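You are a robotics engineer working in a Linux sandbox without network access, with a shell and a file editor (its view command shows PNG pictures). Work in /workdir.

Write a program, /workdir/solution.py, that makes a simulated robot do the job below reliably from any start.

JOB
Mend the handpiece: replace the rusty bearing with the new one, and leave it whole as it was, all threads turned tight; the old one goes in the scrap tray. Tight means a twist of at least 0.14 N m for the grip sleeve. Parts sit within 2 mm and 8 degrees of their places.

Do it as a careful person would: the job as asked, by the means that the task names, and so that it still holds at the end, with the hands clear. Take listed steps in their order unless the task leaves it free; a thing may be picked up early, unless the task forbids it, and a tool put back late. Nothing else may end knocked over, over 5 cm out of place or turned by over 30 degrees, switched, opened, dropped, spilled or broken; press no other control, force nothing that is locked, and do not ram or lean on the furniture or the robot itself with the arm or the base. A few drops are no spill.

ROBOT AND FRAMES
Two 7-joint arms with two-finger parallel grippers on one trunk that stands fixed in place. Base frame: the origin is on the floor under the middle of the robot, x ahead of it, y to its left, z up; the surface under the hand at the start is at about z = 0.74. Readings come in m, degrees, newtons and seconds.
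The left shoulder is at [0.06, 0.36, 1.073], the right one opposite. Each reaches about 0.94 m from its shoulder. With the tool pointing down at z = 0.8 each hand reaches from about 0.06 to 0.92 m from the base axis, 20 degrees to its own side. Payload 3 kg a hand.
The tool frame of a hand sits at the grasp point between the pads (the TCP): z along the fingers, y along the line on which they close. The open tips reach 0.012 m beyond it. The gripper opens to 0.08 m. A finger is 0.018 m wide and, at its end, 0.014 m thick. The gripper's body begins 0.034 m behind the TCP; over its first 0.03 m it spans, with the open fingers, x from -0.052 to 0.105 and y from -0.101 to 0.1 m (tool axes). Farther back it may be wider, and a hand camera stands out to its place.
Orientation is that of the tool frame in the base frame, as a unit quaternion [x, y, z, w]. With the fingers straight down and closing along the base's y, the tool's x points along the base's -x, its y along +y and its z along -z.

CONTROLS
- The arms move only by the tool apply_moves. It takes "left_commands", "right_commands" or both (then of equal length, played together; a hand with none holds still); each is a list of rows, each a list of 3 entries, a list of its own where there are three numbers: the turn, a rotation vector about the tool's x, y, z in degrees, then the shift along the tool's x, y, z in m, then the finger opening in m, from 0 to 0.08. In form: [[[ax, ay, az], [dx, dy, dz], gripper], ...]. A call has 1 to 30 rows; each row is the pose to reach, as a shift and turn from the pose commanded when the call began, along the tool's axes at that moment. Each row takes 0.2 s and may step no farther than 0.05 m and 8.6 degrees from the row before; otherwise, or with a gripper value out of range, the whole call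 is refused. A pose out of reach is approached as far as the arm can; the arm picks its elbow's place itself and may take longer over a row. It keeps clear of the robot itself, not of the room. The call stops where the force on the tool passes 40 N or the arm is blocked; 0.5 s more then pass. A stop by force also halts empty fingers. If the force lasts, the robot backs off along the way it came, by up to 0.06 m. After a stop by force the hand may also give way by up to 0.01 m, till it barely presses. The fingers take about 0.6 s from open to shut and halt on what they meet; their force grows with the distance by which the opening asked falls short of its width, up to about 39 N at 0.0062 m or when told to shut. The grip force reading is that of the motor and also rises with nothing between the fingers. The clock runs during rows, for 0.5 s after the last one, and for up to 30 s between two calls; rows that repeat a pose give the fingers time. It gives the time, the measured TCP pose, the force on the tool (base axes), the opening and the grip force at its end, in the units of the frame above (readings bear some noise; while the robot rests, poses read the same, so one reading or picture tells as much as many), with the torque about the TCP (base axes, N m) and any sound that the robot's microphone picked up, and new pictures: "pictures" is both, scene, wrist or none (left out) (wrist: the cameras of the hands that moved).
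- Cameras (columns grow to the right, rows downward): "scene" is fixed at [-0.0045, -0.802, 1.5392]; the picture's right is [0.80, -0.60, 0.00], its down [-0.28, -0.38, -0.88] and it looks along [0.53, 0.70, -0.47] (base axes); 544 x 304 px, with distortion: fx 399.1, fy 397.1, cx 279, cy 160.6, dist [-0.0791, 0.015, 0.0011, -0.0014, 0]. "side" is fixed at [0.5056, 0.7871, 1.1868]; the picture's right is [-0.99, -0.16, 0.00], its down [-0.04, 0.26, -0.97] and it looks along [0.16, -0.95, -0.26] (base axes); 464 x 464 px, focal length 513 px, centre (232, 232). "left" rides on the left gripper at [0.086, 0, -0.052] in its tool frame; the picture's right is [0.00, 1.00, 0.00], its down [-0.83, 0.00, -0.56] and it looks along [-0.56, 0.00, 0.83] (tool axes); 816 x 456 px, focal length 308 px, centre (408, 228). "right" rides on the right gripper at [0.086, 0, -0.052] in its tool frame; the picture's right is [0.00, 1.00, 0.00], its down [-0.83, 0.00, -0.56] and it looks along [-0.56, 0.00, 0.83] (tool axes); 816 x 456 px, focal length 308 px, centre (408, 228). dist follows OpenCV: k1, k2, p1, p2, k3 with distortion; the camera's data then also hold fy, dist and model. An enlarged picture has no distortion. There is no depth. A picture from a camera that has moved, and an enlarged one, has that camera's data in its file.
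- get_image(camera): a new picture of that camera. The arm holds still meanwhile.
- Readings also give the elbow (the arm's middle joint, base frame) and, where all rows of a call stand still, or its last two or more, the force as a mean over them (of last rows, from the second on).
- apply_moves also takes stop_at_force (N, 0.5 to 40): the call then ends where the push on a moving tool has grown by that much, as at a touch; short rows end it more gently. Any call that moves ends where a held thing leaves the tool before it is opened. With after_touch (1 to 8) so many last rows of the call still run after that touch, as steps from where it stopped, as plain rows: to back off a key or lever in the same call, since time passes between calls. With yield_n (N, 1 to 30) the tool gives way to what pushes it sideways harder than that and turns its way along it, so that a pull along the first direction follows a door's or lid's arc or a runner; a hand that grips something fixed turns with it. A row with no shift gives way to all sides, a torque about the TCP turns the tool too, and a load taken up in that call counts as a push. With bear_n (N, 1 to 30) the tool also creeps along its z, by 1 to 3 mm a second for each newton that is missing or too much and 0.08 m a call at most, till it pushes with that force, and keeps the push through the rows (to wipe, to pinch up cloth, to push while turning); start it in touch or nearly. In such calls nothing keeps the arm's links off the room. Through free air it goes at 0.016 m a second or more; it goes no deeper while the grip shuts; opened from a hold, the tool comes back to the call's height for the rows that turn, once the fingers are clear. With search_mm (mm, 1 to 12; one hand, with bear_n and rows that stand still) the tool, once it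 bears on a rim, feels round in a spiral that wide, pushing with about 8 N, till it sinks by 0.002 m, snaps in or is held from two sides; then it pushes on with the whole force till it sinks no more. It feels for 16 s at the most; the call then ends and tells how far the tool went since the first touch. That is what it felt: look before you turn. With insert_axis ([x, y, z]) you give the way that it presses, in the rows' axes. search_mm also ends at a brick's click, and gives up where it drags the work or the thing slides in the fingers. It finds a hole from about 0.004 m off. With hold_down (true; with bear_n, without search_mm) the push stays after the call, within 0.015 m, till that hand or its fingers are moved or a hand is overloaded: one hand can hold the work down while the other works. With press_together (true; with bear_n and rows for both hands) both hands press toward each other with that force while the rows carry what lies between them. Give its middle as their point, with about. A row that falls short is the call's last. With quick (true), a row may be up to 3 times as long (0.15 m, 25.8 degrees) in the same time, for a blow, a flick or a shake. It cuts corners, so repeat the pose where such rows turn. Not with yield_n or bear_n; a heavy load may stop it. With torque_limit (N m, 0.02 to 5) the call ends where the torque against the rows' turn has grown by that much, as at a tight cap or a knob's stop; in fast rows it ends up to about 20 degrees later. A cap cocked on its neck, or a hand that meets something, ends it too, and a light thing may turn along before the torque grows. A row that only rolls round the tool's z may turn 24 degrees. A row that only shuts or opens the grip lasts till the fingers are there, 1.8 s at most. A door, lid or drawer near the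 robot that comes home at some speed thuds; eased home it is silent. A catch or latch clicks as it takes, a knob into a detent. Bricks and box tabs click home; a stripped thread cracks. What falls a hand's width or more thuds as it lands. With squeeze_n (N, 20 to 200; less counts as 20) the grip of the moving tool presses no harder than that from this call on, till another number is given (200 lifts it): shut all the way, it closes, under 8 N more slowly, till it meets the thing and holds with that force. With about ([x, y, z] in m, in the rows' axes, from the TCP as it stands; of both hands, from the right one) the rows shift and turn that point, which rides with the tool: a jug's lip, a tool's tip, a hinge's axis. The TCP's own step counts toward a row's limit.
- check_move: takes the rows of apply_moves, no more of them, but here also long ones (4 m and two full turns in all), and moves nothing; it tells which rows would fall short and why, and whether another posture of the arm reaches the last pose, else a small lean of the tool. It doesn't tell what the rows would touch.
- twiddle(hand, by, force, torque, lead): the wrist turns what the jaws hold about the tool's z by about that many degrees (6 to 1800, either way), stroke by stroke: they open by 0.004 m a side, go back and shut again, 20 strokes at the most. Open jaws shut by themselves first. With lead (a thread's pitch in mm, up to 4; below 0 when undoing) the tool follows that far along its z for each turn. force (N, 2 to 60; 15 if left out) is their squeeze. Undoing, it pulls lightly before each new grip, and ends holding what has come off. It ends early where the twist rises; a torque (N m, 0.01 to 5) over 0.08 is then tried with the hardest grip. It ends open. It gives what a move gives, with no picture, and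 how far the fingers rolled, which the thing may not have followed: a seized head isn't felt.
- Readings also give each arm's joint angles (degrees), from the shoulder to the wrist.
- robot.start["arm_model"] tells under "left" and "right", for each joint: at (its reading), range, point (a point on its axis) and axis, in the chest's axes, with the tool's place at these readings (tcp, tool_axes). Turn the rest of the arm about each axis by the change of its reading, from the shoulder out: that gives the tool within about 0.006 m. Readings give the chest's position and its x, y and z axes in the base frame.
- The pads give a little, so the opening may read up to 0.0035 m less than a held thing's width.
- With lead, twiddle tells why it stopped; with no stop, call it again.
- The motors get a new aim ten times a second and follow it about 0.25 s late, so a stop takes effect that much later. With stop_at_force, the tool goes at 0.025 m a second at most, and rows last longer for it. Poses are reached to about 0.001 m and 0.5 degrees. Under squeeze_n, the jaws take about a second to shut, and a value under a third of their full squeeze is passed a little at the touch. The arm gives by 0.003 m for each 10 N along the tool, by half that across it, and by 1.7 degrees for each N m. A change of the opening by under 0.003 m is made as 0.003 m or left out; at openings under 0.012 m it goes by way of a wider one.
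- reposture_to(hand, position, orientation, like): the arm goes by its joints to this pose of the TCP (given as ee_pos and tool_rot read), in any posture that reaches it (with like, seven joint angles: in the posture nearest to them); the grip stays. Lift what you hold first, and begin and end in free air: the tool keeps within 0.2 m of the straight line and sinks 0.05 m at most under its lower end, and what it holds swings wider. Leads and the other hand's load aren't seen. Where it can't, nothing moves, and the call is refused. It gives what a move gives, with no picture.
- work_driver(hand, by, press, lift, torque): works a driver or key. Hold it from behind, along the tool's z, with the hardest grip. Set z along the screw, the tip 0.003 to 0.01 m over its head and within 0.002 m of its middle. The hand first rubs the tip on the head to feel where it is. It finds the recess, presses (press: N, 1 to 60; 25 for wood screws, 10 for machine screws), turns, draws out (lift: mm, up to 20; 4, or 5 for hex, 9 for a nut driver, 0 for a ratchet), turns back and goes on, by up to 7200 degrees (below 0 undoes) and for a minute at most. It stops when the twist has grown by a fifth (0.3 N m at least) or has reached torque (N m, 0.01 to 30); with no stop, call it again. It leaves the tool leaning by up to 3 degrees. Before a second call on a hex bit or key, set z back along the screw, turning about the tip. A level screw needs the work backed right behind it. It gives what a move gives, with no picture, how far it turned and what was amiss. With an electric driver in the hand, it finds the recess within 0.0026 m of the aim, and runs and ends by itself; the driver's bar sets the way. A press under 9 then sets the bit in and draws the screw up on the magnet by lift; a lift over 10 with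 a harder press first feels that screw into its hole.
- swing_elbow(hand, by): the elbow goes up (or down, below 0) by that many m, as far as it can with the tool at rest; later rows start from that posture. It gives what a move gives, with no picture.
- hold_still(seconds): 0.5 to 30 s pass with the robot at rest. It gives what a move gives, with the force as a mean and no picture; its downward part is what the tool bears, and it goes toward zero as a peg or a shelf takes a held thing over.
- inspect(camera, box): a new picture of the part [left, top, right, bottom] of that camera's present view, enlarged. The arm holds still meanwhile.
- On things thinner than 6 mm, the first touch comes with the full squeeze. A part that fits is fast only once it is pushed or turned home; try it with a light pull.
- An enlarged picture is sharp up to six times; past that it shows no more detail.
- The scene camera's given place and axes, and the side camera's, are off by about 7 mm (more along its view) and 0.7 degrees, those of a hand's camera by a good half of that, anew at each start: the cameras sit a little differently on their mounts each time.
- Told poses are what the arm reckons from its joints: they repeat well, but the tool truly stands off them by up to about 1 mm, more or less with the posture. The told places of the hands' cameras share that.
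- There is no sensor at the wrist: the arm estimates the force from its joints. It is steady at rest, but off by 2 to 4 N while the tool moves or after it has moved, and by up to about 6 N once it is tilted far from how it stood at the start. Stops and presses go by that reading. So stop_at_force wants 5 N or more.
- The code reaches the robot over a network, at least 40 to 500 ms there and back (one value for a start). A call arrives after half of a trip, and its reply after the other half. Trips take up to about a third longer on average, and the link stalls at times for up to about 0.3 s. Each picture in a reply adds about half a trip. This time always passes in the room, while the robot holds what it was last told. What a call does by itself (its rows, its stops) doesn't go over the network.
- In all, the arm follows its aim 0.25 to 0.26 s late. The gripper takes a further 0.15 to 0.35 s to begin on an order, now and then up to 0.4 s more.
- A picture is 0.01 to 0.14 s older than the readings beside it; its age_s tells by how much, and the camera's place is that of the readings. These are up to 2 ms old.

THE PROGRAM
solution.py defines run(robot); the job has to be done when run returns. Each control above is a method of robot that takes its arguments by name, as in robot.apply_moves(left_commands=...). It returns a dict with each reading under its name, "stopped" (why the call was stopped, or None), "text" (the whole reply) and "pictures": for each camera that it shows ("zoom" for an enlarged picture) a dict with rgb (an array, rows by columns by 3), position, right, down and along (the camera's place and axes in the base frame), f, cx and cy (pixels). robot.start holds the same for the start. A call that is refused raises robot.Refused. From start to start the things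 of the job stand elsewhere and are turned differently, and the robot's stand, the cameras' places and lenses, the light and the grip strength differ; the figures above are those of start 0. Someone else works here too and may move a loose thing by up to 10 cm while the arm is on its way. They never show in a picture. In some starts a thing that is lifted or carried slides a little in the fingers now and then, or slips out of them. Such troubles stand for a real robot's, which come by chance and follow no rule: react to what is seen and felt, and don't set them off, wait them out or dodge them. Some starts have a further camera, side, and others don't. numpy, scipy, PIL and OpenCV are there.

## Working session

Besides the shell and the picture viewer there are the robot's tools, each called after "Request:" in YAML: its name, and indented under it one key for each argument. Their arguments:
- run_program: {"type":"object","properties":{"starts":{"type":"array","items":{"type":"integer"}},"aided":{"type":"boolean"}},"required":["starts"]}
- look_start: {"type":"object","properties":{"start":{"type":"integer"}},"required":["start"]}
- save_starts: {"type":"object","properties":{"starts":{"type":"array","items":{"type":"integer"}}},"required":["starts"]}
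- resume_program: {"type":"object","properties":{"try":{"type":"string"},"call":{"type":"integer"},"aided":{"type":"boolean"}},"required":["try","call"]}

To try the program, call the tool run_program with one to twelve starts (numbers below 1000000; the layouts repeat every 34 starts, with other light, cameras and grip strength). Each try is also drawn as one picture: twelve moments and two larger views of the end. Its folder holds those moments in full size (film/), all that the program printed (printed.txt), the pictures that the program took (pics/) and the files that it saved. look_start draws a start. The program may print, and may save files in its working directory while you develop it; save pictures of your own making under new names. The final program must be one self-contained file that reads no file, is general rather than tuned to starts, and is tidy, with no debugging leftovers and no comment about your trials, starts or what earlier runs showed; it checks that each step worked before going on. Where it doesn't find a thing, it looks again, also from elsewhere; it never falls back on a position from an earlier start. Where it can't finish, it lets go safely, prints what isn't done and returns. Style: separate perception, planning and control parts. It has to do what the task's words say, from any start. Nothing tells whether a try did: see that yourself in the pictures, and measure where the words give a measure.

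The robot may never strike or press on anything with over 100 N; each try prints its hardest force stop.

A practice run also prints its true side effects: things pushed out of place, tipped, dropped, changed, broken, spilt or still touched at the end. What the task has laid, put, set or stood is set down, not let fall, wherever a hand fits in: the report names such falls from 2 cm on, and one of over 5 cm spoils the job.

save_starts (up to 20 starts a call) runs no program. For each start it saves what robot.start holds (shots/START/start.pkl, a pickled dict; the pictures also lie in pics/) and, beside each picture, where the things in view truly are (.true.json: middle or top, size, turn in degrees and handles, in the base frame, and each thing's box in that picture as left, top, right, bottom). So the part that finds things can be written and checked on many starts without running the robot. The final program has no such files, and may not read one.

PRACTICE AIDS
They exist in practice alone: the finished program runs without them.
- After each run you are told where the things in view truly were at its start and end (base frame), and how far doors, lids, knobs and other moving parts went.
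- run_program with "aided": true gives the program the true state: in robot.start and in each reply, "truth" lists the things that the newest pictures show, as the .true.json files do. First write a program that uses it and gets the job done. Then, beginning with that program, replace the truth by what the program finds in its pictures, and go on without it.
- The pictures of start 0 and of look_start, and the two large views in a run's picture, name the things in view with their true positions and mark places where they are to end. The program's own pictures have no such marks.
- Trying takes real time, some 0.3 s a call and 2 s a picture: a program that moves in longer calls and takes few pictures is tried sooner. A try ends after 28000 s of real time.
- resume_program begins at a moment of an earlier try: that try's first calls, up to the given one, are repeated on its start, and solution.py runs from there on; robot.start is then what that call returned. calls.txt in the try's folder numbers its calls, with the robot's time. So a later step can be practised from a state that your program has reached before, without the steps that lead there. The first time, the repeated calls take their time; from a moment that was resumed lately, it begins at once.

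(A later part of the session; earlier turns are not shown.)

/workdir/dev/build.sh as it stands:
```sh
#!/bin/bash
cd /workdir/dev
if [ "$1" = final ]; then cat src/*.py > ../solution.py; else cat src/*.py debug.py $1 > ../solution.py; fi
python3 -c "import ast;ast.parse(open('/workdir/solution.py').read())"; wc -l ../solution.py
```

```bash
cd /workdir && cp -r dev/src dev/src_v4 && dev/build.sh final && cat dev/debug.py
```

```text
2324 ../solution.py


# ---- development tracing ----
import functools, traceback
np.set_printoptions(precision=4, suppress=True, linewidth=200)
class _D: t = 0; truth = {}; n = 0; job = None; depth = 0; calls = 0
_KEY = {'bur': 'grinding bur', 'nose cone': 'nose cone', 'grip sleeve': 'grip sleeve', 'front bearing': 'red', 'spring': 'prel', 'spacer': 'brass', 'rusty bearing': 'rusty', 'new bearing': 'bearing'}
def _tr(part):
    for k, t in _D.truth.items():
        if k.startswith(_KEY[part.name]): return t
_D.file = open('log.txt', 'w'); _D.said = 0; _D.say = 0
def _log(*a):
    print('%6.1f c%d' % (_D.t, _D.calls) + ' ' * _D.depth, *a, file=_D.file, flush=True)
    if str(a[0]).startswith('TROUBLE') and _D.said < _D.say: _D.said += 1; print('c%d' % _D.calls, ' '.join(map(str, a[1:]))[:110])
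class _Spy:
    def __init__(s, r): s._r = r; s.start = r.start; s.Refused = r.Refused
    def __getattr__(s, k):
        f = getattr(s._r, k)
        def g(**kw):
            _D.calls += 1
            r = f(**kw); _D.t = r.get('time_s', _D.t)
            if k == 'check_move':
                if 'every row' not in r['text']: _log('  check:', r['text'][:130].replace('\n', ' '))
                return r
            if r.get('truth'): _D.truth.update({t['name']: t for t in r['truth'] if 'centre' in t})
            x = [l[:150] for l in r['text'].split('\n') if l.startswith(('heard', 'stopped', 'fingers rolled')) or 'out of reach' in l]
            if x or r.get('stopped'): _log('  !', x or r['stopped'][:150])
            return r
        return g
def _trace(cls, name, post=None, quiet=False):
    f = getattr(cls, name)
    @functools.wraps(f)
    def g(s, *a, **k):
        nm = ' '.join(x.name for x in a if isinstance(x, Part))
        if not quiet: _log('>', name, nm)
        _D.depth += 1
        try: r = f(s, *a, **k)
        except Trouble as e:
            if not getattr(e, 'told', 0): _log('TROUBLE in', name, ':', str(e)[:160]); e.told = 1
            raise
        finally: _D.depth -= 1
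        if post: _log(' ', name, nm, post(s, r, *a))
        return r
    setattr(cls, name, g)
def _overlay(view, shape, pose, tag):
    im = ((abs(view.rgb) / 255) ** 0.7 * 255).astype(np.uint8)[:, :, ::-1].copy()
    _, px, _ = projected_outline(shape, pose, view)
    for (u, v), ok in zip(px, view.shows(px)):
        if abs(u) < 5000 and abs(v) < 5000: cv2.circle(im, (int(round(u * 16)), int(round(v * 16))), 16, (0, 255, 255) if ok else (255, 0, 255), -1, cv2.LINE_AA, 4)
    im = im[::-1, ::-1].copy(); cv2.putText(im, tag, (190, 22), 0, 0.7, (0, 0, 255), 2)
    _D.n += 1; cv2.imwrite('o%03d.jpg' % _D.n, im)
    import pickle
    pickle.dump(dict(png=cv2.imencode('.png', view.rgb.astype(np.uint8))[1], blind=cv2.imencode('.png', view.blind)[1], told=(view.told.p, view.told.R), camera=(view.camera.p, view.camera.R), f=view.f, centre=view.centre, tint=view.table_tint, truth=_D.truth, pose=(pose.p, pose.R)), open('o%03d.pkl' % _D.n, 'wb'))
_ls = locate_shape
def locate_shape(shape, view, *a, **k):
    fit = _ls(shape, view, *a, **k)
    parts = [p for p in (BUR, CONE, SLEEVE, FRONT_BEARING, SPRING, SPACER, RUSTY_BEARING, NEW_BEARING) if p.shape is shape or (p is BUR and shape is SUNK_BUR) or (p is SPRING and shape is HELD_SPRING)]
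    nm = parts[0].name if parts else 'wire'; c = fit.pose.place(shape.middle); e = ''
    ts = [t for t in map(_tr, parts) if t]
    if ts:
        t = min(ts, key=lambda t: norm(c - t['centre'])); e = 'err %s tilt %s' % (((c - t['centre']) * 1e3).round(1), t['tilt'])
    _overlay(view, shape, fit.pose, 'c%d %s %.2f' % (_D.calls, nm, fit.support))
    _log('   fit o%03d %s sup %.2f seen %.2f at %s lean %.1f %s' % (_D.n, nm, fit.support, fit.seen, fit.pose.p, angle_between(fit.pose.axis, UP), e))
    return fit
_st = lambda a: 'p %s lag %.1f w %.4f' % (a.pose.p, a.lag * 1e3, a.width)
_sn = lambda s: s and 'az %.0f tilt %.0f p %s' % (s.azimuth, s.tilt, s.p)
for _n in ('survey', 'lay_aside', 'fit', 'take_off', 'set_down', 'pick_up', 'stow_bur', 'scrap', 'check_scrapped', 'search', 'recover', 'find', 'drive', 'lay_in_tray', 'release', 'look_around'):
    _trace(Job, _n)
_trace(Job, 'check_hold', lambda s, r: 'foot %s tilt %.1f w %.4f' % ((r.foot * 1e3).round(1), r.tilt, s.arm.width), True)
_trace(Job, 'find_axis', lambda s, r, *a: '%s %s mount %s %.2f' % (r, s.arm.side, s.arm.mount_error.p, s.arm.mount_support), True)
_trace(Job, 'grip', lambda s, r, *a: s.arm.side + ' ' + _st(s.arm) + ' q7 %.0f tilt %.0f' % (s.arm.roll, a[0].tilt), True)
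_trace(Job, 'is_home', lambda s, r, p, t: '%s off %.1f' % (r, (s.mounted[p] - p.seat) * 1e3), True)
_trace(Job, 'stance_aside', lambda s, r, *a: _sn(r), True)
_sp = set_in_planes
def set_in_planes(*a):
    r = _sp(*a); _log('   lean by planes', r.axis * 57.3, 'cross %.2f' % norm(np.cross(*a[2])), _tr(BUR) and _tr(BUR)['tilt']); return r
_trace(Job, 'enter', lambda s, r, *a: r); _trace(Job, 'nudge')
_trace(Job, 'identify', lambda s, r, *a: '%s at %s' % (r, a[1]), True)
_trace(Job, 'spot_on_table', lambda s, r, *a: r and _sn(r[0]), True)
_trace(Job, 'choose_grasp', lambda s, r, *a: r and _sn(r.stance) + ' skew %d shift %.0f off %.0f hold %.0f %s room %.1f' % (r.skew, r.shift * 1e3, r.offset * 1e3, r.hold.tilt, s.arm.side, 1e3 * r.room(s.arm.limb, s.bench.around(r.part))), True)
_trace(Arm, 'feel_down', lambda s, r, *a: '%s to %.4f %s' % (r, a[0].p[2], _st(s)), True)
_trace(Arm, 'wring', lambda s, r, *a: _st(s), True)
_so = stands_out
def stands_out(*a):
    r = _so(*a); _log('   stands_out %.2f' % r); return r
_fs = find_strays
def find_strays(views, bodies, centre, reach):
    r = _fs(views, bodies, centre, reach)
    if r:
        v = views[-1].ignoring(bodies); im = ((v.rgb / 255) ** 0.7 * 255).astype(np.uint8)[:, :, ::-1].copy(); im[v.blind > 0] //= 2
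        for p in r: cv2.polylines(im, [v.project(p.pose.place([(a * p.length / 2, b * p.width / 2, 0) for a, b in ((1, 1), (1, -1), (-1, -1), (-1, 1))])).astype(np.int32)], True, (0, 255, 255), 1)
        _D.n += 1; cv2.imwrite('o%03d.jpg' % _D.n, im[::-1, ::-1])
        _log('   strays o%03d' % _D.n, ['%s %.0fx%.0f' % (p.pose.p[:2].round(3), p.length * 1e3, p.width * 1e3) for p in r])
    return r
import pickle, os
_PARTS = {p.name: p for p in (*STACK, NEW_BEARING)}
class _Pk(pickle.Pickler):
    def persistent_id(s, o):
        if isinstance(o, Part): return ('part', o.name)
        if isinstance(o, Shape): return ('shape', next(n for n, p in _PARTS.items() if p.shape is o))
        if isinstance(o, _Spy): return ('robot', 0)
        if isinstance(o, type) and o.__module__ == Pose.__module__ and globals().get(o.__name__) is o: return ('class', o.__name__)
class _Up(pickle.Unpickler):
    def persistent_load(s, i):
        return {'part': lambda n: _PARTS[n], 'shape': lambda n: _PARTS[n].shape, 'robot': lambda n: _D.spy, 'class': lambda n: globals()[n]}[i[0]](i[1])
_D.step = 0; _D.skip = 0; _D.only = 99; _D.resume = None; _D.recovering = False
def _snap(job):
    with open('s%04d.pkl' % _D.calls, 'wb') as f: _Pk(f).dump((job, _D.step, _D.calls))
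_persist = Job.persist
def _persist2(s, step, part=None):
    if part is None: return _persist(s, step)
    _D.step += 1
    if _D.step < _D.skip or _D.step >= _D.skip + _D.only: return
    _snap(s)
    if _D.recovering: _D.recovering = False; s.recover(part)
    return _persist(s, step, part)
Job.persist = _persist2
_recover = Job.recover
def _recover2(s, part):
    _snap(s); return _recover(s, part)
Job.recover = _recover2
_DROPS = []     # (method, part name, height of the TCP or None, shift in xy)
def _dropper(name):
    f = getattr(Job, name)
    def g(s, *a, **k):
        for d in list(_DROPS):
            if s.arm.hold and d[:2] == (name, s.arm.hold.part.name):
                _DROPS.remove(d); arm = s.arm
                st = arm.stance; st = replace(st, p=at_height(s.axis + d[3], d[2]), tilt=d[4] if len(d) > 4 else st.tilt); arm.travel(st)
                _log('TEST DROP', d); arm.set_jaws(arm.hold.part.opening); arm.play([arm.stance] * 5); arm.rise(); arm.set_jaws(0.0)
        return f(s, *a, **k)
    setattr(Job, name, g)
for _n in ('set_down', 'stow_bur', 'lay_in_tray', 'entry_azimuth'): _dropper(_n)
_D.drop_p = 0; _D.salt = 0; _D.dropped = {}; _D.most = 2; _D.parts = None
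_cross = Arm.cross_to
def _cross2(s, goal):
    if _D.drop_p and s.is_loaded and _D.dropped.get(s.hold.part.name, 0) < _D.most and (not _D.parts or s.hold.part.name in _D.parts):
        steps = s.limb.path([s.stance, *route(s.stance, goal, s.hold)])
        if len(steps) > 6 and _D.rng.random() < _D.drop_p:
            k = int(_D.rng.integers(4, min(len(steps), 22) + 1)); nm = s.hold.part.name
            _D.dropped[nm] = _D.dropped.get(nm, 0) + 1
            cmd = s.commands([t.pose for t in steps[:k]]); rows = list(cmd.values())[0]
            for r in rows[k - 3:]: r[2] = min(s.width + 0.02, 0.08)
            s.read(s.call('apply_moves', **cmd)); s.trust_reading(); s.opening = rows[-1][2]
            _log('TEST DROP', nm, 'row %d/%d' % (k, len(steps)), s.pose.p); s.set_jaws(0.0)
            e = Trouble('test drop'); e.told = 1; raise e
    return _cross(s, goal)
Arm.cross_to = _cross2
def run(robot):
    _D.spy = _Spy(robot); _D.rng = np.random.default_rng([_D.salt, 0 if _D.resume else int(np.sum(robot.start['pictures']['left']['rgb'], dtype=np.int64))])
    try:
        if _D.resume:
            job, _D.skip, _D.calls = _Up(open(_D.resume, 'rb')).load(); job.survey = lambda: None
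            _snap0 = _snap
            globals()['_snap'] = lambda j: None
        else: job = Job(_D.spy)
        job.run()
    except Exception: print(traceback.format_exc())
    _log('END')
```

Request:
run_program:
  starts: [100,101,102]

```text
start 100: the program ran to its end; ended at 1004 s after 571 calls; force stops 0; side effects: none; picture: runs/045_start100/film.png
truly, at the start (base frame, m): bearing middle [0.655, 0.232, 0.743], turned -110.0 degrees; grip sleeve middle [0.74, 0.22, 0.842], turned -90.0 degrees; nose cone middle [0.74, 0.22, 0.877], turned -90.0 degrees; grinding bur middle [0.74, 0.22, 0.892], turned -90.0 degrees; scrap tray top [0.688, -0.009, 0.744], turned 17.0 degrees
truly, at the end (base frame, m): bearing middle [0.74, 0.22, 0.829], turned -145.0 degrees; grip sleeve middle [0.74, 0.22, 0.842], turned -81.0 degrees; nose cone middle [0.74, 0.22, 0.877], turned -88.0 degrees; grinding bur middle [0.74, 0.22, 0.892], turned -86.0 degrees; rusty bearing middle [0.689, -0.009, 0.747], turned 167.0 degrees; scrap tray top [0.688, -0.009, 0.744], turned 17.0 degrees

start 101: the program ran to its end; ended at 1046 s after 570 calls; force stops 0; side effects: none; picture: runs/045_start101/film.png
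truly, at the start (base frame, m): bearing middle [0.763, 0.034, 0.743], turned 45.0 degrees; grip sleeve middle [0.74, 0.22, 0.842], turned -90.0 degrees; nose cone middle [0.74, 0.22, 0.877], turned -90.0 degrees; grinding bur middle [0.74, 0.22, 0.892], turned -90.0 degrees; scrap tray top [0.632, 0.18, 0.744], turned -22.0 degrees
truly, at the end (base frame, m): bearing middle [0.74, 0.22, 0.829], turned 39.0 degrees; grip sleeve middle [0.74, 0.22, 0.842], turned -80.0 degrees; nose cone middle [0.74, 0.22, 0.877], turned -89.0 degrees; grinding bur middle [0.74, 0.22, 0.892], turned -91.0 degrees; rusty bearing middle [0.633, 0.179, 0.747], turned -49.0 degrees; scrap tray top [0.632, 0.18, 0.744], turned -22.0 degrees

start 102: the program ran to its end; ended at 1173 s after 605 calls; force stops 0; side effects: none; picture: runs/045_start102/film.png
truly, at the start (base frame, m): bearing middle [0.598, -0.032, 0.743], turned -76.0 degrees; grip sleeve middle [0.69, 0.07, 0.842], turned -90.0 degrees; nose cone middle [0.69, 0.07, 0.877], turned -90.0 degrees; grinding bur middle [0.69, 0.07, 0.892], turned -90.0 degrees; scrap tray top [0.715, -0.128, 0.744], turned 78.0 degrees
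truly, at the end (base frame, m): bearing middle [0.69, 0.07, 0.829], turned -112.0 degrees; grip sleeve middle [0.69, 0.07, 0.842], turned -93.0 degrees; nose cone middle [0.69, 0.07, 0.877], turned -90.0 degrees; grinding bur middle [0.69, 0.07, 0.892], turned -102.0 degrees; rusty bearing middle [0.712, -0.125, 0.747], turned 71.0 degrees; scrap tray top [0.715, -0.128, 0.744], turned 78.0 degrees
```

```bash
cd /workdir && grep -n "TROUBLE\|TEST DROP" runs/044_start91/log.txt | cut -c1-150 | head -50
```

```text
41: 135.1 c90   TEST DROP nose cone row 4/7 [0.6352 0.069  0.9466]
248: 843.7 c379   TEST DROP front bearing row 7/8 [0.5893 0.1563 0.9472]
297:1019.1 c469   TEST DROP rusty bearing row 9/9 [ 0.6329 -0.1244  0.965 ]
343:1150.2 c554  TEST DROP new bearing row 14/14 [0.6901 0.0696 0.9473]
432:1473.6 c729  TEST DROP spacer row 12/13 [0.6668 0.084  0.9463]
487:1610.5 c830  TEST DROP spring row 8/12 [0.5893 0.0086 0.9468]
506:1647.0 c855  TEST DROP spring row 11/12 [0.6646 0.0547 0.9462]
543:1745.6 c920    TROUBLE in grip : the fingers did not close on the spring
590:1837.1 c970   TROUBLE in pick_up : the spring cannot be got at
704:2078.5 c1136  TROUBLE in fit : no good hold is to be had on the spring
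890:2499.5 c1378  TEST DROP front bearing row 9/10 [0.6706 0.086  0.9473]
918:2577.5 c1419   TROUBLE in pick_up : the front bearing cannot be got at
940:2678.2 c1462   TROUBLE in pick_up : the front bearing cannot be got at
968:2733.0 c1492   TROUBLE in pick_up : the front bearing cannot be got at
994:2785.9 c1518   TROUBLE in pick_up : the front bearing cannot be got at
1015:2833.9 c1541   TROUBLE in pick_up : the front bearing cannot be got at
1054:2931.0 c1590   TROUBLE in pick_up : the front bearing does not rest where it should
1086:3035.3 c1641   TROUBLE in pick_up : the front bearing cannot be got at
```

View /workdir/runs/045_start102/film.png

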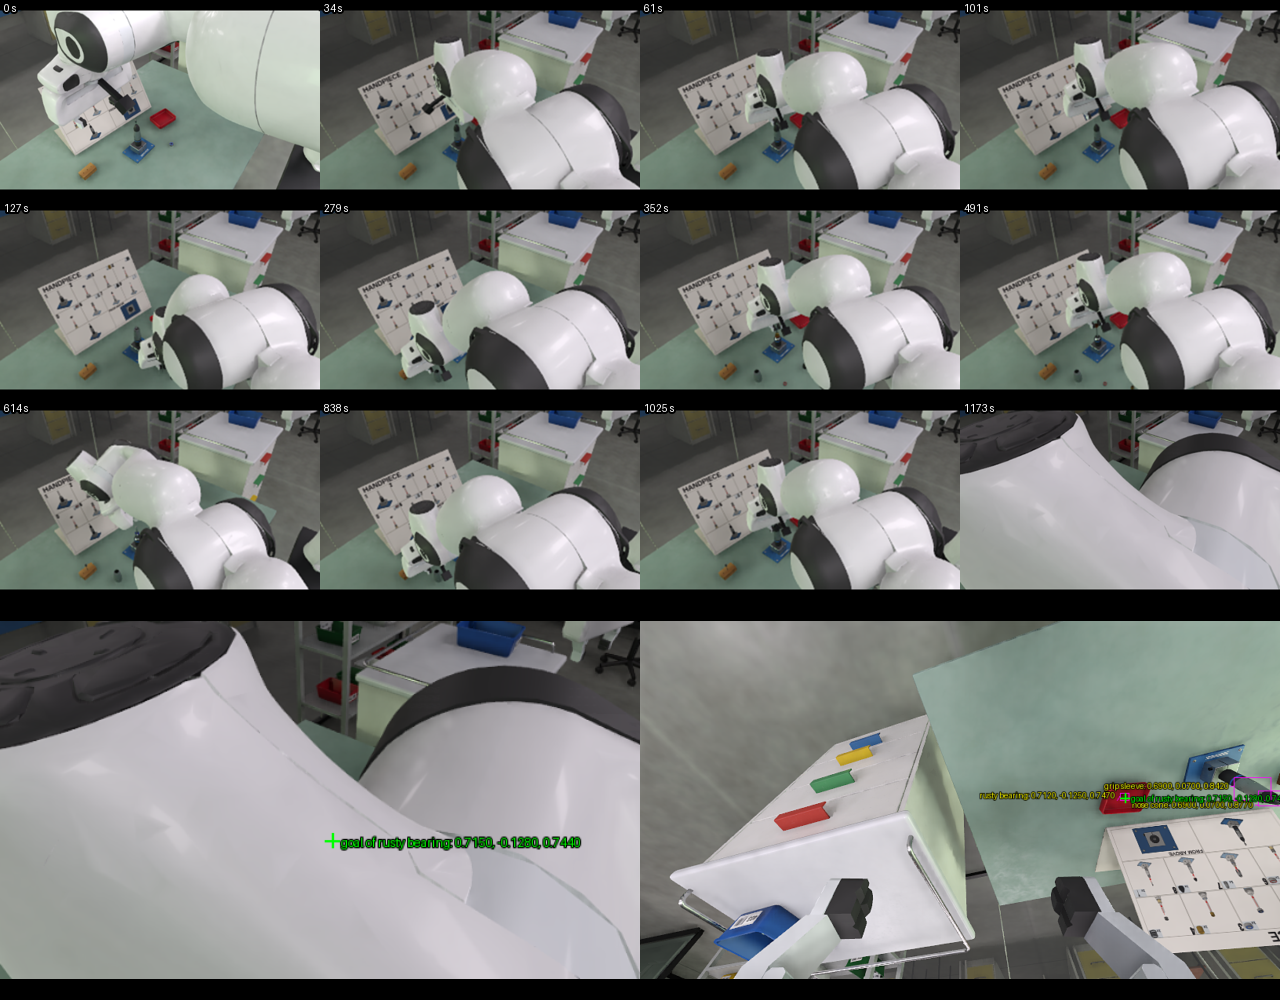

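```bash
cd /workdir && sed -n 506,704p runs/044_start91/log.txt | cut -c8-175 | grep -v "stands_out\|feel_down" | head -170
```

```text
c855  TEST DROP spring row 11/12 [0.6646 0.0547 0.9462]
c856 > recover spring
c856  > release 
c859  > find spring
c862      fit o232 spring sup 0.29 seen 1.00 at [0.6903 0.0685 0.8431] lean 0.1 err [ 94.3  -3.5 102. ] tilt 90
c865      fit o233 spring sup 0.29 seen 1.00 at [0.6903 0.0685 0.8425] lean 0.1 err [ 94.3  -3.5 101.4] tilt 90
c868      fit o234 spring sup 0.26 seen 1.00 at [0.6903 0.0685 0.8438] lean 0.1 err [ 94.3  -3.5 102.7] tilt 90
c868   > search spring
c871       strays o235 ['[0.595 0.07 ] 10x9']
c874        fit o236 spring sup 0.69 seen 1.00 at [0.5942 0.0758 0.746 ] lean 90.5 err [-0.9 -1.  -0.1] tilt 90
c874        fit o237 spring sup 0.42 seen 1.00 at [0.5964 0.0716 0.74  ] lean 0.0 err [ 0.4 -0.4 -1.1] tilt 90
c877        fit o238 spring sup 0.57 seen 1.00 at [0.5941 0.0755 0.7459] lean 90.0 err [-1.1 -1.3 -0.1] tilt 90
c878        fit o239 spring sup 0.56 seen 1.00 at [0.5941 0.0755 0.7459] lean 89.7 err [-1.  -1.3 -0.1] tilt 90
c878        fit o240 spring sup 0.33 seen 1.00 at [0.5964 0.0708 0.74  ] lean 0.0 err [ 0.4 -1.2 -1.1] tilt 90
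c878      identify spring True at [0.5954 0.0702 0.74  ]
c878 > fit spring
c878  > pick_up spring
c879     choose_grasp spring az 144 tilt -0 p [0.5946 0.0705 0.752 ] skew 43 shift 0 off 0 hold 90 left room 8.2
c886      fit o241 spring sup 0.69 seen 1.00 at [0.5945 0.0756 0.746 ] lean 90.3 err [-0.5 -1.2 -0.1] tilt 90
c887      fit o242 spring sup 0.73 seen 1.00 at [0.5965 0.0657 0.7459] lean 89.7 err [-0.5 -1.5 -0.1] tilt 90
c887      fit o243 spring sup 0.50 seen 1.00 at [0.5946 0.07   0.74  ] lean 0.0 err [-1.4 -2.  -1.1] tilt 90
c889     grip  left p [0.5957 0.0707 0.7525] lag 0.4 w 0.0137 q7 23 tilt -0
c890     check_hold  foot [-5.1  0.   6.1] tilt 89.7 w 0.0137
c890  > set_down 
c892     spot_on_table  az 76 tilt -0 p [ 0.539  -0.0218  0.752 ]
c894     check_hold  foot [-5.1  0.   6.1] tilt 89.7 w 0.0137
c905      fit o244 spring sup 0.49 seen 1.00 at [ 0.5408 -0.0235  0.7459] lean 89.8 err [ 2.   2.2 -0.1] tilt 90
c906      fit o245 spring sup 0.58 seen 1.00 at [ 0.5469 -0.0185  0.7459] lean 90.0 err [ 2.   2.5 -0.1] tilt 90
c906      fit o246 spring sup 0.42 seen 1.00 at [ 0.5408 -0.0214  0.74  ] lean 0.0 err [ 0.8 -0.4 -1.1] tilt 90
c906  > pick_up spring
c907     choose_grasp spring az 1 tilt 48 p [ 0.5396 -0.0186  0.7547] skew 0 shift 0 off 0 hold -42 left room 31.0
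c914      fit o247 spring sup 0.49 seen 1.00 at [ 0.5464 -0.0227  0.746 ] lean 90.1 err [ 1.5 -1.8 -0. ] tilt 90
c915      fit o248 spring sup 0.52 seen 1.00 at [ 0.5451 -0.0246  0.7459] lean 90.0 err [ 0.5 -2.2 -0.1] tilt 90
c915      fit o249 spring sup 0.45 seen 1.00 at [ 0.541  -0.0224  0.74  ] lean 0.0 err [ 1.  -1.4 -1.1] tilt 90
c920    TROUBLE in grip : the fingers did not close on the spring
c920 > recover spring
c920  > release 
c921  > find spring
c921   > search spring
c925    > look_around 
c941        fit o250 spring sup 0.28 seen 1.00 at [0.654  0.0232 0.7509] lean 89.8 err [113.1  40.4   5. ] tilt 90
c941        fit o251 spring sup 0.22 seen 1.00 at [0.6648 0.0172 0.745 ] lean 0.0 err [124.8  39.2   3.9] tilt 90
c941      identify spring False at [0.6559 0.0249 0.745 ]
c944        fit o252 spring sup 0.43 seen 1.00 at [0.6759 0.0641 0.751 ] lean 90.6 err [133.4  90.3   4.9] tilt 90
c944        fit o253 spring sup 0.32 seen 1.00 at [0.6708 0.0655 0.745 ] lean 0.0 err [130.8  87.5   3.9] tilt 90
c944      identify spring False at [0.6559 0.0542 0.745 ]
c947        fit o254 spring sup 0.23 seen 1.00 at [0.6621 0.0216 0.751 ] lean 90.3 err [122.9  38.8   4.9] tilt 90
c947        fit o255 spring sup 0.13 seen 1.00 at [0.6636 0.019  0.745 ] lean 0.0 err [123.6  41.    3.9] tilt 90
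c947      identify spring False at [0.6785 0.0249 0.745 ]
c950        fit o256 spring sup 0.44 seen 1.00 at [0.6859 0.0622 0.792 ] lean 90.3 err [145.   79.4  45.9] tilt 90
c950        fit o257 spring sup 0.37 seen 1.00 at [0.6648 0.057  0.786 ] lean 0.0 err [124.8  79.   44.9] tilt 90
c950      identify spring False at [0.6675 0.0465 0.786 ]
c953        fit o258 spring sup 0.34 seen 1.00 at [0.6667 0.0713 0.7509] lean 89.6 err [131.3  94.8   4.9] tilt 90
c953        fit o259 spring sup 0.39 seen 1.00 at [0.6713 0.0714 0.745 ] lean 0.0 err [131.3  93.4   3.9] tilt 90
c953      identify spring False at [0.6559 0.0836 0.745 ]
c956        fit o260 spring sup 0.45 seen 1.00 at [0.6519 0.0621 0.7919] lean 89.6 err [116.8  84.   45.9] tilt 90
c956        fit o261 spring sup 0.35 seen 1.00 at [0.6581 0.0739 0.786 ] lean 0.0 err [118.1  95.9  44.9] tilt 90
c956        fit o262 spring sup 0.19 seen 1.00 at [0.6531 0.0695 0.7509] lean 89.6 err [118.   91.4   5. ] tilt 90
c956        fit o263 spring sup 0.19 seen 1.00 at [0.6631 0.0694 0.751 ] lean 89.7 err [118.2  91.5   5. ] tilt 90
c956      identify spring False at [0.6675 0.0689 0.786 ]
c959        fit o264 spring sup 0.24 seen 1.00 at [0.7148 0.0422 0.7509] lean 89.8 err [177.2  59.9   4.9] tilt 90
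c959        fit o265 spring sup 0.17 seen 1.00 at [0.7157 0.0367 0.745 ] lean 0.0 err [175.7  58.7   3.9] tilt 90
c959      identify spring False at [0.7012 0.0249 0.745 ]
c962        fit o266 spring sup 0.44 seen 1.00 at [0.6666 0.0327 0.792 ] lean 90.0 err [131.5  54.8  46. ] tilt 90
c962        fit o267 spring sup 0.28 seen 1.00 at [0.6728 0.0325 0.786 ] lean 0.0 err [132.8  54.5  44.9] tilt 90
c962        fit o268 spring sup 0.17 seen 1.00 at [0.6694 0.0361 0.751 ] lean 90.0 err [134.3  58.2   5. ] tilt 90
c962        fit o269 spring sup 0.17 seen 1.00 at [0.677  0.0383 0.7509] lean 90.0 err [132.1  60.2   5. ] tilt 90
c962      identify spring False at [0.6899 0.0465 0.786 ]
c966        fit o270 spring sup 0.48 seen 1.00 at [ 0.6627 -0.1411  0.75  ] lean 90.2 err [ 127.6 -119.1    4. ] tilt 90
c966        fit o271 spring sup 0.36 seen 1.00 at [ 0.6671 -0.141   0.744 ] lean 0.0 err [ 127.1 -119.     2.9] tilt 90
c969        fit o272 spring sup 0.43 seen 1.00 at [ 0.663  -0.1423  0.7499] lean 89.9 err [ 127.9 -120.3    4. ] tilt 90
c970        fit o273 spring sup 0.46 seen 1.00 at [ 0.6725 -0.1423  0.7499] lean 89.5 err [ 127.6 -120.3    3.9] tilt 90
c970        fit o274 spring sup 0.26 seen 1.00 at [ 0.667  -0.1414  0.744 ] lean 0.0 err [ 127.  -119.4    2.9] tilt 90
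c970      identify spring True at [ 0.667 -0.141  0.744]
c970 > fit spring
c970  > pick_up spring
c970     choose_grasp spring None
c970   > nudge spring
c970   TROUBLE in pick_up : the spring cannot be got at
c970 > recover spring
c970  > release 
c971  > find spring
c971   > search spring
c973       strays o275 ['[ 0.54  -0.023] 11x7']
c976        fit o276 spring sup 0.49 seen 1.00 at [ 0.5378 -0.0192  0.7459] lean 89.2 err [ 0.3 -1.4 -0. ] tilt 90
c976        fit o277 spring sup 0.40 seen 1.00 at [ 0.5405 -0.0223  0.74  ] lean 0.0 err [ 0.5 -0.3 -1.1] tilt 90
c979        fit o278 spring sup 0.41 seen 1.00 at [ 0.5365 -0.0188  0.7458] lean 88.7 err [-1.1 -1.1 -0. ] tilt 90
c980        fit o279 spring sup 0.54 seen 1.00 at [ 0.5352 -0.0247  0.746 ] lean 90.6 err [-0.3 -0.9 -0. ] tilt 90
c980        fit o280 spring sup 0.39 seen 1.00 at [ 0.5402 -0.0233  0.74  ] lean 0.0 err [ 0.2 -1.3 -1.1] tilt 90
c980      identify spring True at [ 0.5396 -0.0229  0.74  ]
c980 > fit spring
c980  > pick_up spring
c981     choose_grasp spring az 22 tilt 48 p [ 0.5377 -0.0237  0.7548] skew 0 shift 0 off 0 hold -41 left room 53.2
c987      fit o281 spring sup 0.57 seen 1.00 at [ 0.536  -0.0254  0.746 ] lean 90.3 err [ 0.5 -1.4 -0. ] tilt 90
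c988      fit o282 spring sup 0.72 seen 1.00 at [ 0.5359 -0.0256  0.7459] lean 89.2 err [ 0.2 -1.4 -0.1] tilt 90
c988      fit o283 spring sup 0.37 seen 1.00 at [ 0.5383 -0.0244  0.74  ] lean 0.0 err [-1.7 -2.4 -1.1] tilt 90
c992     grip  left p [ 0.5382 -0.0246  0.7552] lag 0.3 w 0.0104 q7 -38 tilt 48
c994       fit o284 spring sup 0.60 seen 0.68 at [ 0.5446 -0.0217  0.7709] lean 90.8 err [ 0.1 -1.   0.8] tilt 90
c995       fit o285 spring sup 0.66 seen 0.68 at [ 0.5448 -0.0215  0.7724] lean 90.6 err [ 0.3 -0.8  2.3] tilt 90
c995     check_hold  foot [-0.6 -0.1 10.1] tilt -42.6 w 0.0104
c995  > set_down 
c997     spot_on_table  az -14 tilt -27 p [ 0.5439 -0.0233  0.7548]
c1000       fit o286 spring sup 0.64 seen 0.70 at [ 0.5391 -0.022   0.8147] lean 15.7 err [ 1.8 -0.7  0.5] tilt 164
c1001       fit o287 spring sup 0.59 seen 0.68 at [ 0.5387 -0.0221  0.8149] lean 15.8 err [ 1.4 -0.8  0.7] tilt 164
c1001     check_hold  foot [-0.6 -0.5 10.1] tilt -42.3 w 0.0104
c1012      fit o288 spring sup 0.19 seen 1.00 at [ 0.5378 -0.0267  0.74  ] lean 0.0 err [-11.2   1.3  -1.1] tilt 90
c1013      fit o289 spring sup 0.57 seen 1.00 at [ 0.5543 -0.0296  0.7459] lean 89.9 err [ 0.4 -1.1 -0.1] tilt 90
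c1013      fit o290 spring sup 0.61 seen 1.00 at [ 0.5479 -0.0287  0.74  ] lean 0.0 err [-1.1 -0.7 -1.1] tilt 90
c1013  > pick_up spring
c1014     choose_grasp spring az 16 tilt 0 p [ 0.5479 -0.0287  0.7533] skew 0 shift 0 off 0 hold 0 left room 20.3
c1020      fit o291 spring sup 0.46 seen 1.00 at [ 0.5488 -0.0282  0.7398] lean 0.0 err [-0.2 -0.2 -1.3] tilt 90
c1021      fit o292 spring sup 0.56 seen 1.00 at [ 0.5446 -0.0286  0.7459] lean 90.0 err [ 0.5 -0.7 -0.1] tilt 90
c1021      fit o293 spring sup 0.51 seen 1.00 at [ 0.5491 -0.0282  0.74  ] lean 0.0 err [ 0.1 -0.2 -1.1] tilt 90
c1022     choose_grasp spring az -1 tilt 48 p [ 0.5473 -0.0286  0.7547] skew 0 shift 0 off 0 hold -42 left room 22.5
c1025     grip  left p [ 0.5474 -0.0291  0.7551] lag 0.2 w 0.0104 q7 -47 tilt 48
c1027       fit o294 spring sup 0.57 seen 0.70 at [ 0.5537 -0.0285  0.7707] lean 90.2 err [-0.3 -0.4  0.7] tilt 90
c1028       fit o295 spring sup 0.58 seen 0.69 at [ 0.5543 -0.0288  0.7738] lean 90.2 err [ 0.3 -0.6  3.8] tilt 90
c1028       fit o296 spring sup 0.59 seen 0.66 at [ 0.5544 -0.0288  0.7743] lean 74.5 err [ 0.6 -0.7  5.6] tilt 90
c1028     check_hold  foot [-2.8 -0.1 10. ] tilt -42.1 w 0.0104
c1028  > set_down 
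c1030     spot_on_table  az -4 tilt -27 p [ 0.5459 -0.0225  0.7548]
c1033       fit o297 spring sup 0.46 seen 0.70 at [ 0.539  -0.0221  0.8159] lean 15.6 err [-0.3 -1.   0.7] tilt 16
c1034       fit o298 spring sup 0.44 seen 0.71 at [ 0.5386 -0.0221  0.8159] lean 15.7 err [-0.8 -1.   0.7] tilt 16
c1034       fit o299 spring sup 0.55 seen 0.66 at [ 0.5428 -0.0224  0.8165] lean 1.3 err [ 4.9 -1.3  1.5] tilt 16
c1034     check_hold  foot [-2.7 -0.1 10.1] tilt -42.1 w 0.0104
c1045      fit o300 spring sup 0.19 seen 1.00 at [ 0.5417 -0.0196  0.74  ] lean 0.0 err [-11.3   0.4  -1.1] tilt 90
c1046      fit o301 spring sup 0.74 seen 1.00 at [ 0.5479 -0.0201  0.7459] lean 90.0 err [-0.2 -0.2 -0.1] tilt 90
c1046      fit o302 spring sup 0.54 seen 1.00 at [ 0.5515 -0.0199  0.74  ] lean 0.0 err [-1.5  0.1 -1.1] tilt 90
c1046  > pick_up spring
c1047     choose_grasp spring az -2 tilt 48 p [ 0.5506 -0.0202  0.7547] skew 0 shift 0 off 0 hold -42 left room 20.2
c1053      fit o303 spring sup 0.81 seen 1.00 at [ 0.5475 -0.0205  0.7458] lean 88.6 err [-0.6 -0.7 -0. ] tilt 90
c1055     grip  left p [ 0.5502 -0.0204  0.7551] lag 0.2 w 0.0104 q7 -46 tilt 48
c1057       fit o304 spring sup 0.54 seen 0.69 at [ 0.5575 -0.0209  0.7715] lean 91.3 err [ 0.5 -0.8  0.4] tilt 90
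c1058       fit o305 spring sup 0.53 seen 0.70 at [ 0.5578 -0.0213  0.7736] lean 91.1 err [ 0.8 -1.1  3.5] tilt 90
c1058       fit o306 spring sup 0.51 seen 0.69 at [ 0.5576 -0.0213  0.7739] lean 73.6 err [ 0.8 -1.1  5.3] tilt 90
c1058     check_hold  foot [-1.7 -0.4 11. ] tilt -43.3 w 0.0104
c1058  > set_down 
c1060     spot_on_table  az -4 tilt -27 p [ 0.5454 -0.0228  0.7548]
c1063       fit o307 spring sup 0.40 seen 0.70 at [ 0.5395 -0.0225  0.815 ] lean 16.5 err [ 0.1 -0.4  0.8] tilt 165
c1064       fit o308 spring sup 0.42 seen 0.71 at [ 0.5389 -0.0228  0.8151] lean 16.4 err [-0.5 -0.7  0.9] tilt 165
c1064       fit o309 spring sup 0.49 seen 0.67 at [ 0.5429 -0.0231  0.8158] lean 0.8 err [ 5.  -1.1  1.8] tilt 165
c1064     check_hold  foot [-1.7 -0.8 11. ] tilt -43.2 w 0.0104
c1075      fit o310 spring sup 0.21 seen 1.00 at [ 0.5408 -0.0241  0.74  ] lean 0.0 err [-11.2  -0.1  -1.1] tilt 90
c1076      fit o311 spring sup 0.71 seen 1.00 at [ 0.547  -0.0244  0.7459] lean 90.0 err [-0.1 -0.5 -0.1] tilt 90
c1076      fit o312 spring sup 0.58 seen 1.00 at [ 0.5508 -0.0244  0.74  ] lean 0.0 err [-1.2 -0.4 -1.1] tilt 90
c1076  > pick_up spring
c1077     choose_grasp spring az -2 tilt 48 p [ 0.5497 -0.0245  0.7547] skew 0 shift 0 off 0 hold -42 left room 20.0
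c1083      fit o313 spring sup 0.84 seen 1.00 at [ 0.5465 -0.0245  0.7459] lean 89.2 err [-0.6 -0.7 -0. ] tilt 90
c1085     grip  left p [ 0.5492 -0.0252  0.755 ] lag 0.2 w 0.0104 q7 -45 tilt 48
c1087       fit o314 spring sup 0.60 seen 0.69 at [ 0.5565 -0.0249  0.7708] lean 90.9 err [-0.5 -0.7  0.7] tilt 90
c1088       fit o315 spring sup 0.57 seen 0.70 at [ 0.5571 -0.0253  0.7739] lean 90.7 err [ 0.1 -1.1  3.9] tilt 90
c1088     check_hold  foot [-1.8 -0.4 10.9] tilt -42.8 w 0.0104
c1088  > set_down 
c1090     spot_on_table  az -4 tilt -27 p [ 0.5455 -0.0228  0.7548]
c1093       fit o316 spring sup 0.46 seen 0.70 at [ 0.5389 -0.0225  0.8149] lean 16.3 err [-0.5 -0.3  0.7] tilt 15
c1094       fit o317 spring sup 0.39 seen 0.69 at [ 0.543  -0.0222  0.8122] lean 16.3 err [ 3.6 -0.1 -2. ] tilt 15
c1094       fit o318 spring sup 0.34 seen 0.70 at [ 0.5417 -0.0222  0.8114] lean 8.2 err [ 3.  -0.1 -2.7] tilt 15
c1094     check_hold  foot [-1.8 -0.  11.1] tilt -42.7 w 0.0104
c1105      fit o319 spring sup 0.19 seen 1.00 at [ 0.5398 -0.0218  0.74  ] lean 0.0 err [-11.2   0.2  -1.1] tilt 90
c1106      fit o320 spring sup 0.71 seen 1.00 at [ 0.5462 -0.0222  0.7459] lean 89.6 err [ 0.1 -0.5 -0.1] tilt 90
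c1106      fit o321 spring sup 0.57 seen 1.00 at [ 0.5504 -0.0226  0.74  ] lean 0.0 err [-0.6 -0.6 -1.1] tilt 90
c1106  > pick_up spring
c1107     choose_grasp spring az -4 tilt 48 p [ 0.549  -0.0223  0.7547] skew 0 shift 0 off 0 hold -42 left room 18.7
c1113      fit o322 spring sup 0.80 seen 1.00 at [ 0.5463 -0.0225  0.7458] lean 88.4 err [ 0.2 -1.  -0. ] tilt 90
c1115     grip  left p [ 0.5489 -0.023   0.7551] lag 0.2 w 0.0104 q7 -46 tilt 48
c1117       fit o323 spring sup 0.51 seen 0.69 at [ 0.5562 -0.0236  0.7715] lean 91.5 err [ 0.2 -0.1  0.4] tilt 90
c1118       fit o324 spring sup 0.50 seen 0.69 at [ 0.5564 -0.024   0.7732] lean 91.4 err [ 0.5 -0.4  3.1] tilt 90
c1118       fit o325 spring sup 0.60 seen 0.68 at [ 0.5569 -0.0241  0.7756] lean 88.2 err [ 0.9 -0.5  5.7] tilt 90
c1118     check_hold  foot [-2.  -0.4 10.7] tilt -43.5 w 0.0104
c1118  > set_down 
```

```bash
cd /workdir && sed -n 890,1090p runs/044_start91/log.txt | cut -c8-165 | grep -v "feel_down\|> release\|> recover\|> fit\|> search" | awk '!/fit o/ || /sup 0\.(4[2-9]|[5-9])/' | head -120
```

```text
c1378  TEST DROP front bearing row 9/10 [0.6706 0.086  0.9473]
c1382  > find front bearing
c1394    > look_around 
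c1406       strays o438 ['[0.563 0.053] 15x4', '[ 0.747 -0.174] 38x5']
c1410        fit o439 front bearing sup 0.57 seen 1.00 at [0.5617 0.0619 0.7475] lean 90.7 err [238.5 -60.    0.5] tilt 90
c1410        stands_out 0.23
c1410      identify front bearing False at [0.563  0.0526 0.74  ]
c1415        fit o441 front bearing sup 0.62 seen 1.00 at [ 0.7403 -0.1924  0.7474] lean 88.6 err [ 411.3 -315.4    0.5] tilt 90
c1415        fit o443 front bearing sup 0.61 seen 1.00 at [ 0.7407 -0.194   0.7515] lean 88.0 err [ 411.7 -316.9    4.6] tilt 90
c1415        fit o444 front bearing sup 0.57 seen 1.00 at [ 0.7344 -0.1932  0.7515] lean 89.3 err [ 411.4 -316.2    4.6] tilt 90
c1415        stands_out 0.78
c1419        fit o446 front bearing sup 0.45 seen 1.00 at [ 0.7333 -0.177   0.7515] lean 89.6 err [ 410.2 -299.     4.5] tilt 90
c1419        stands_out 0.44
c1419      identify front bearing True at [ 0.7469 -0.1742  0.74  ]
c1419  > pick_up front bearing
c1419     choose_grasp front bearing None
c1419   > nudge front bearing
c1419   TROUBLE in pick_up : the front bearing cannot be got at
c1420  > find front bearing
c1423    > look_around 
c1435       strays o448 ['[ 0.748 -0.178] 69x8', '[ 0.748 -0.196] 21x6', '[0.567 0.053] 18x6']
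c1438        fit o449 front bearing sup 0.71 seen 0.91 at [ 0.7398 -0.2073  0.7475] lean 90.5 err [ 410.8 -330.2    0.5] tilt 90
c1438        fit o451 front bearing sup 0.71 seen 0.86 at [ 0.74   -0.208   0.7515] lean 90.2 err [ 411.  -330.9    4.5] tilt 90
c1438        fit o452 front bearing sup 0.76 seen 1.00 at [ 0.7338 -0.2036  0.7516] lean 91.0 err [ 410.8 -326.6    4.5] tilt 90
c1438        stands_out 0.82
c1441        fit o453 front bearing sup 0.44 seen 1.00 at [ 0.7322 -0.2003  0.7515] lean 89.6 err [ 409.3 -323.4    4.5] tilt 90
c1442        fit o454 front bearing sup 0.53 seen 1.00 at [ 0.7331 -0.2197  0.7515] lean 89.7 err [ 409.9 -343.9    4.5] tilt 90
c1442        stands_out 0.89
c1442      identify front bearing True at [ 0.7483 -0.1777  0.74  ]
c1442  > pick_up front bearing
c1442     choose_grasp front bearing None
c1442   > nudge front bearing
c1462   TROUBLE in pick_up : the front bearing cannot be got at
c1463  > find front bearing
c1467    > look_around 
c1479       strays o456 ['[ 0.747 -0.173] 74x5', '[0.567 0.052] 17x6']
c1482        fit o457 front bearing sup 0.47 seen 1.00 at [ 0.7353 -0.146   0.7475] lean 89.6 err [ 406.3 -269.1    0.5] tilt 90
c1482        fit o459 front bearing sup 0.47 seen 1.00 at [ 0.7359 -0.1476  0.7515] lean 89.4 err [ 406.9 -270.6    4.5] tilt 90
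c1482        fit o460 front bearing sup 0.46 seen 1.00 at [ 0.7298 -0.1477  0.7515] lean 90.3 err [ 406.9 -270.6    4.5] tilt 90
c1482        stands_out 0.30
c1482      identify front bearing False at [ 0.7466 -0.1732  0.74  ]
c1485        fit o461 front bearing sup 0.56 seen 1.00 at [0.5592 0.0641 0.7475] lean 90.6 err [234.8 -56.3   0.5] tilt 90
c1485      identify front bearing False at [0.5669 0.0521 0.74  ]
c1488        fit o463 front bearing sup 0.61 seen 1.00 at [ 0.7404 -0.2111  0.7516] lean 92.3 err [ 411.4 -334.1    4.5] tilt 90
c1488        stands_out 0.75
c1492        fit o466 front bearing sup 0.51 seen 1.00 at [ 0.7328 -0.2193  0.7514] lean 88.8 err [ 409.7 -343.2    4.5] tilt 90
c1492        stands_out 0.90
c1492      identify front bearing True at [ 0.731 -0.221  0.744]
c1492  > pick_up front bearing
c1492     choose_grasp front bearing None
c1492   > nudge front bearing
c1492   TROUBLE in pick_up : the front bearing cannot be got at
c1493  > find front bearing
c1496    > look_around 
c1508       strays o468 ['[ 0.746 -0.195] 34x5', '[ 0.748 -0.149] 23x9', '[0.566 0.052] 18x6']
c1511      identify front bearing False at [ 0.7463 -0.1953  0.74  ]
c1514        fit o471 front bearing sup 0.47 seen 1.00 at [ 0.7426 -0.146   0.7475] lean 90.3 err [ 413.7 -268.1    0.5] tilt 90
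c1514        stands_out 0.71
c1517        fit o473 front bearing sup 0.44 seen 1.00 at [ 0.7403 -0.1442  0.7475] lean 90.4 err [ 411.4 -266.2    0.5] tilt 90
c1517        fit o474 front bearing sup 0.45 seen 1.00 at [ 0.7397 -0.1474  0.7515] lean 90.5 err [ 410.8 -269.5    4.5] tilt 90
c1518        fit o476 front bearing sup 0.61 seen 1.00 at [ 0.7407 -0.1471  0.7476] lean 91.5 err [ 411.6 -270.1    0.5] tilt 90
c1518        fit o478 front bearing sup 0.63 seen 1.00 at [ 0.7401 -0.1534  0.7517] lean 92.2 err [ 411.1 -276.4    4.6] tilt 90
c1518        stands_out 0.90
c1518      identify front bearing True at [ 0.7475 -0.149   0.74  ]
c1518  > pick_up front bearing
c1518     choose_grasp front bearing None
c1518   > nudge front bearing
c1518   TROUBLE in pick_up : the front bearing cannot be got at
c1519  > find front bearing
c1522    > look_around 
c1534       strays o480 ['[ 0.746 -0.148] 18x5', '[ 0.748 -0.19 ] 21x5', '[ 0.746 -0.207] 20x5', '[0.568 0.054] 18x6']
c1537        fit o481 front bearing sup 0.49 seen 1.00 at [ 0.7408 -0.1399  0.7475] lean 89.1 err [ 412.  -264.1    0.5] tilt 90
c1537        fit o483 front bearing sup 0.51 seen 1.00 at [ 0.7412 -0.1406  0.7515] lean 89.3 err [ 412.4 -264.8    4.5] tilt 90
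c1537        fit o484 front bearing sup 0.50 seen 1.00 at [ 0.7351 -0.1422  0.7515] lean 89.4 err [ 411.9 -264.1    4.5] tilt 90
c1537        stands_out 0.86
c1540        fit o485 front bearing sup 0.50 seen 1.00 at [ 0.7379 -0.1401  0.7515] lean 88.6 err [ 409.  -264.2    4.5] tilt 90
c1541        fit o486 front bearing sup 0.61 seen 1.00 at [ 0.7345 -0.1529  0.7514] lean 88.0 err [ 411.5 -275.9    4.5] tilt 90
c1541        stands_out 0.88
c1541      identify front bearing True at [ 0.7461 -0.1481  0.74  ]
c1541  > pick_up front bearing
c1541     choose_grasp front bearing None
c1541   > nudge front bearing
c1541   TROUBLE in pick_up : the front bearing cannot be got at
c1542  > find front bearing
c1545    > look_around 
c1557       strays o488 ['[ 0.748 -0.163] 56x5', '[ 0.749 -0.181] 36x9', '[0.567 0.053] 17x6']
c1560        fit o489 front bearing sup 0.67 seen 1.00 at [ 0.7394 -0.1858  0.7475] lean 90.3 err [ 410.4 -308.6    0.5] tilt 90
c1560        fit o491 front bearing sup 0.70 seen 1.00 at [ 0.7396 -0.1889  0.7515] lean 89.9 err [ 410.6 -311.7    4.5] tilt 90
c1560        fit o492 front bearing sup 0.75 seen 1.00 at [ 0.7334 -0.1881  0.7516] lean 91.5 err [ 410.4 -311.2    4.5] tilt 90
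c1560        stands_out 0.79
c1564        fit o494 front bearing sup 0.45 seen 1.00 at [ 0.7329 -0.2043  0.7515] lean 89.6 err [ 409.7 -328.2    4.5] tilt 90
c1564      identify front bearing False at [ 0.748  -0.1634  0.74  ]
c1567        fit o496 front bearing sup 0.70 seen 1.00 at [ 0.7396 -0.1778  0.7475] lean 90.9 err [ 410.6 -300.8    0.5] tilt 90
c1567        fit o498 front bearing sup 0.70 seen 1.00 at [ 0.7398 -0.1792  0.7516] lean 90.5 err [ 410.8 -302.3    4.5] tilt 90
c1567        fit o499 front bearing sup 0.80 seen 1.00 at [ 0.7336 -0.1793  0.7516] lean 91.3 err [ 410.6 -302.3    4.5] tilt 90
c1567        stands_out 0.82
c1570        fit o500 front bearing sup 0.45 seen 1.00 at [ 0.732  -0.1857  0.7515] lean 89.3 err [ 409.  -308.7    4.5] tilt 90
c1571        fit o501 front bearing sup 0.48 seen 1.00 at [ 0.733  -0.1964  0.7515] lean 90.1 err [ 409.9 -320.3    4.5] tilt 90
c1571      identify front bearing True at [ 0.7487 -0.1806  0.74  ]
c1571  > pick_up front bearing
c1572     choose_grasp front bearing az 360 tilt 34 p [ 0.7267 -0.1869  0.759 ] skew 0 shift -6 off -1 hold -56 right room 1.5
c1582      fit o504 front bearing sup 0.42 seen 1.00 at [ 0.7358 -0.2028  0.7514] lean 88.1 err [ 412.8 -325.7    4.5] tilt 90
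c1586      fit o507 front bearing sup 0.42 seen 1.00 at [ 0.736  -0.1739  0.7514] lean 87.4 err [ 413.  -296.7    4.5] tilt 90
c1586      fit o509 front bearing sup 0.42 seen 1.00 at [ 0.7382 -0.1717  0.7475] lean 87.1 err [ 415.2 -294.4    0.6] tilt 90
c1590      fit o512 front bearing sup 0.42 seen 1.00 at [ 0.735  -0.1807  0.7515] lean 90.1 err [ 411.8 -302.6    4.5] tilt 90
c1590   TROUBLE in pick_up : the front bearing does not rest where it should
c1591  > find front bearing
c1594    > look_around 
c1606       strays o514 ['[ 0.748 -0.181] 20x8', '[ 0.747 -0.2  ] 21x5', '[ 0.747 -0.157] 40x5', '[0.568 0.053] 17x5', '[ 0.925 -0.529] 80x5', '[ 1.064 -0.531
c1610        fit o515 front bearing sup 0.79 seen 1.00 at [ 0.7342 -0.1742  0.7476] lean 92.3 err [ 411.2 -297.2    0.5] tilt 90
c1610        fit o517 front bearing sup 0.62 seen 1.00 at [ 0.7343 -0.1772  0.7517] lean 92.0 err [ 411.3 -300.2    4.6] tilt 90
c1610        fit o518 front bearing sup 0.65 seen 1.00 at [ 0.74   -0.1819  0.7516] lean 90.6 err [ 411.  -304.9    4.6] tilt 90
c1610        stands_out 0.79
c1614        fit o520 front bearing sup 0.47 seen 1.00 at [ 0.733  -0.1874  0.7515] lean 90.7 err [ 409.9 -309.4    4.5] tilt 90
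c1614        stands_out 0.38
c1614      identify front bearing False at [ 0.7485 -0.1812  0.74  ]
c1617        fit o522 front bearing sup 0.52 seen 1.00 at [ 0.7335 -0.2155  0.7475] lean 90.9 err [ 410.6 -338.5    0.5] tilt 90
c1617        fit o524 front bearing sup 0.55 seen 1.00 at [ 0.7341 -0.2077  0.7516] lean 91.5 err [ 411.2 -330.6    4.5] tilt 90
c1617        fit o525 front bearing sup 0.52 seen 1.00 at [ 0.74   -0.2143  0.7515] lean 89.8 err [ 411.  -337.3    4.5] tilt 90
c1617        stands_out 0.79
```

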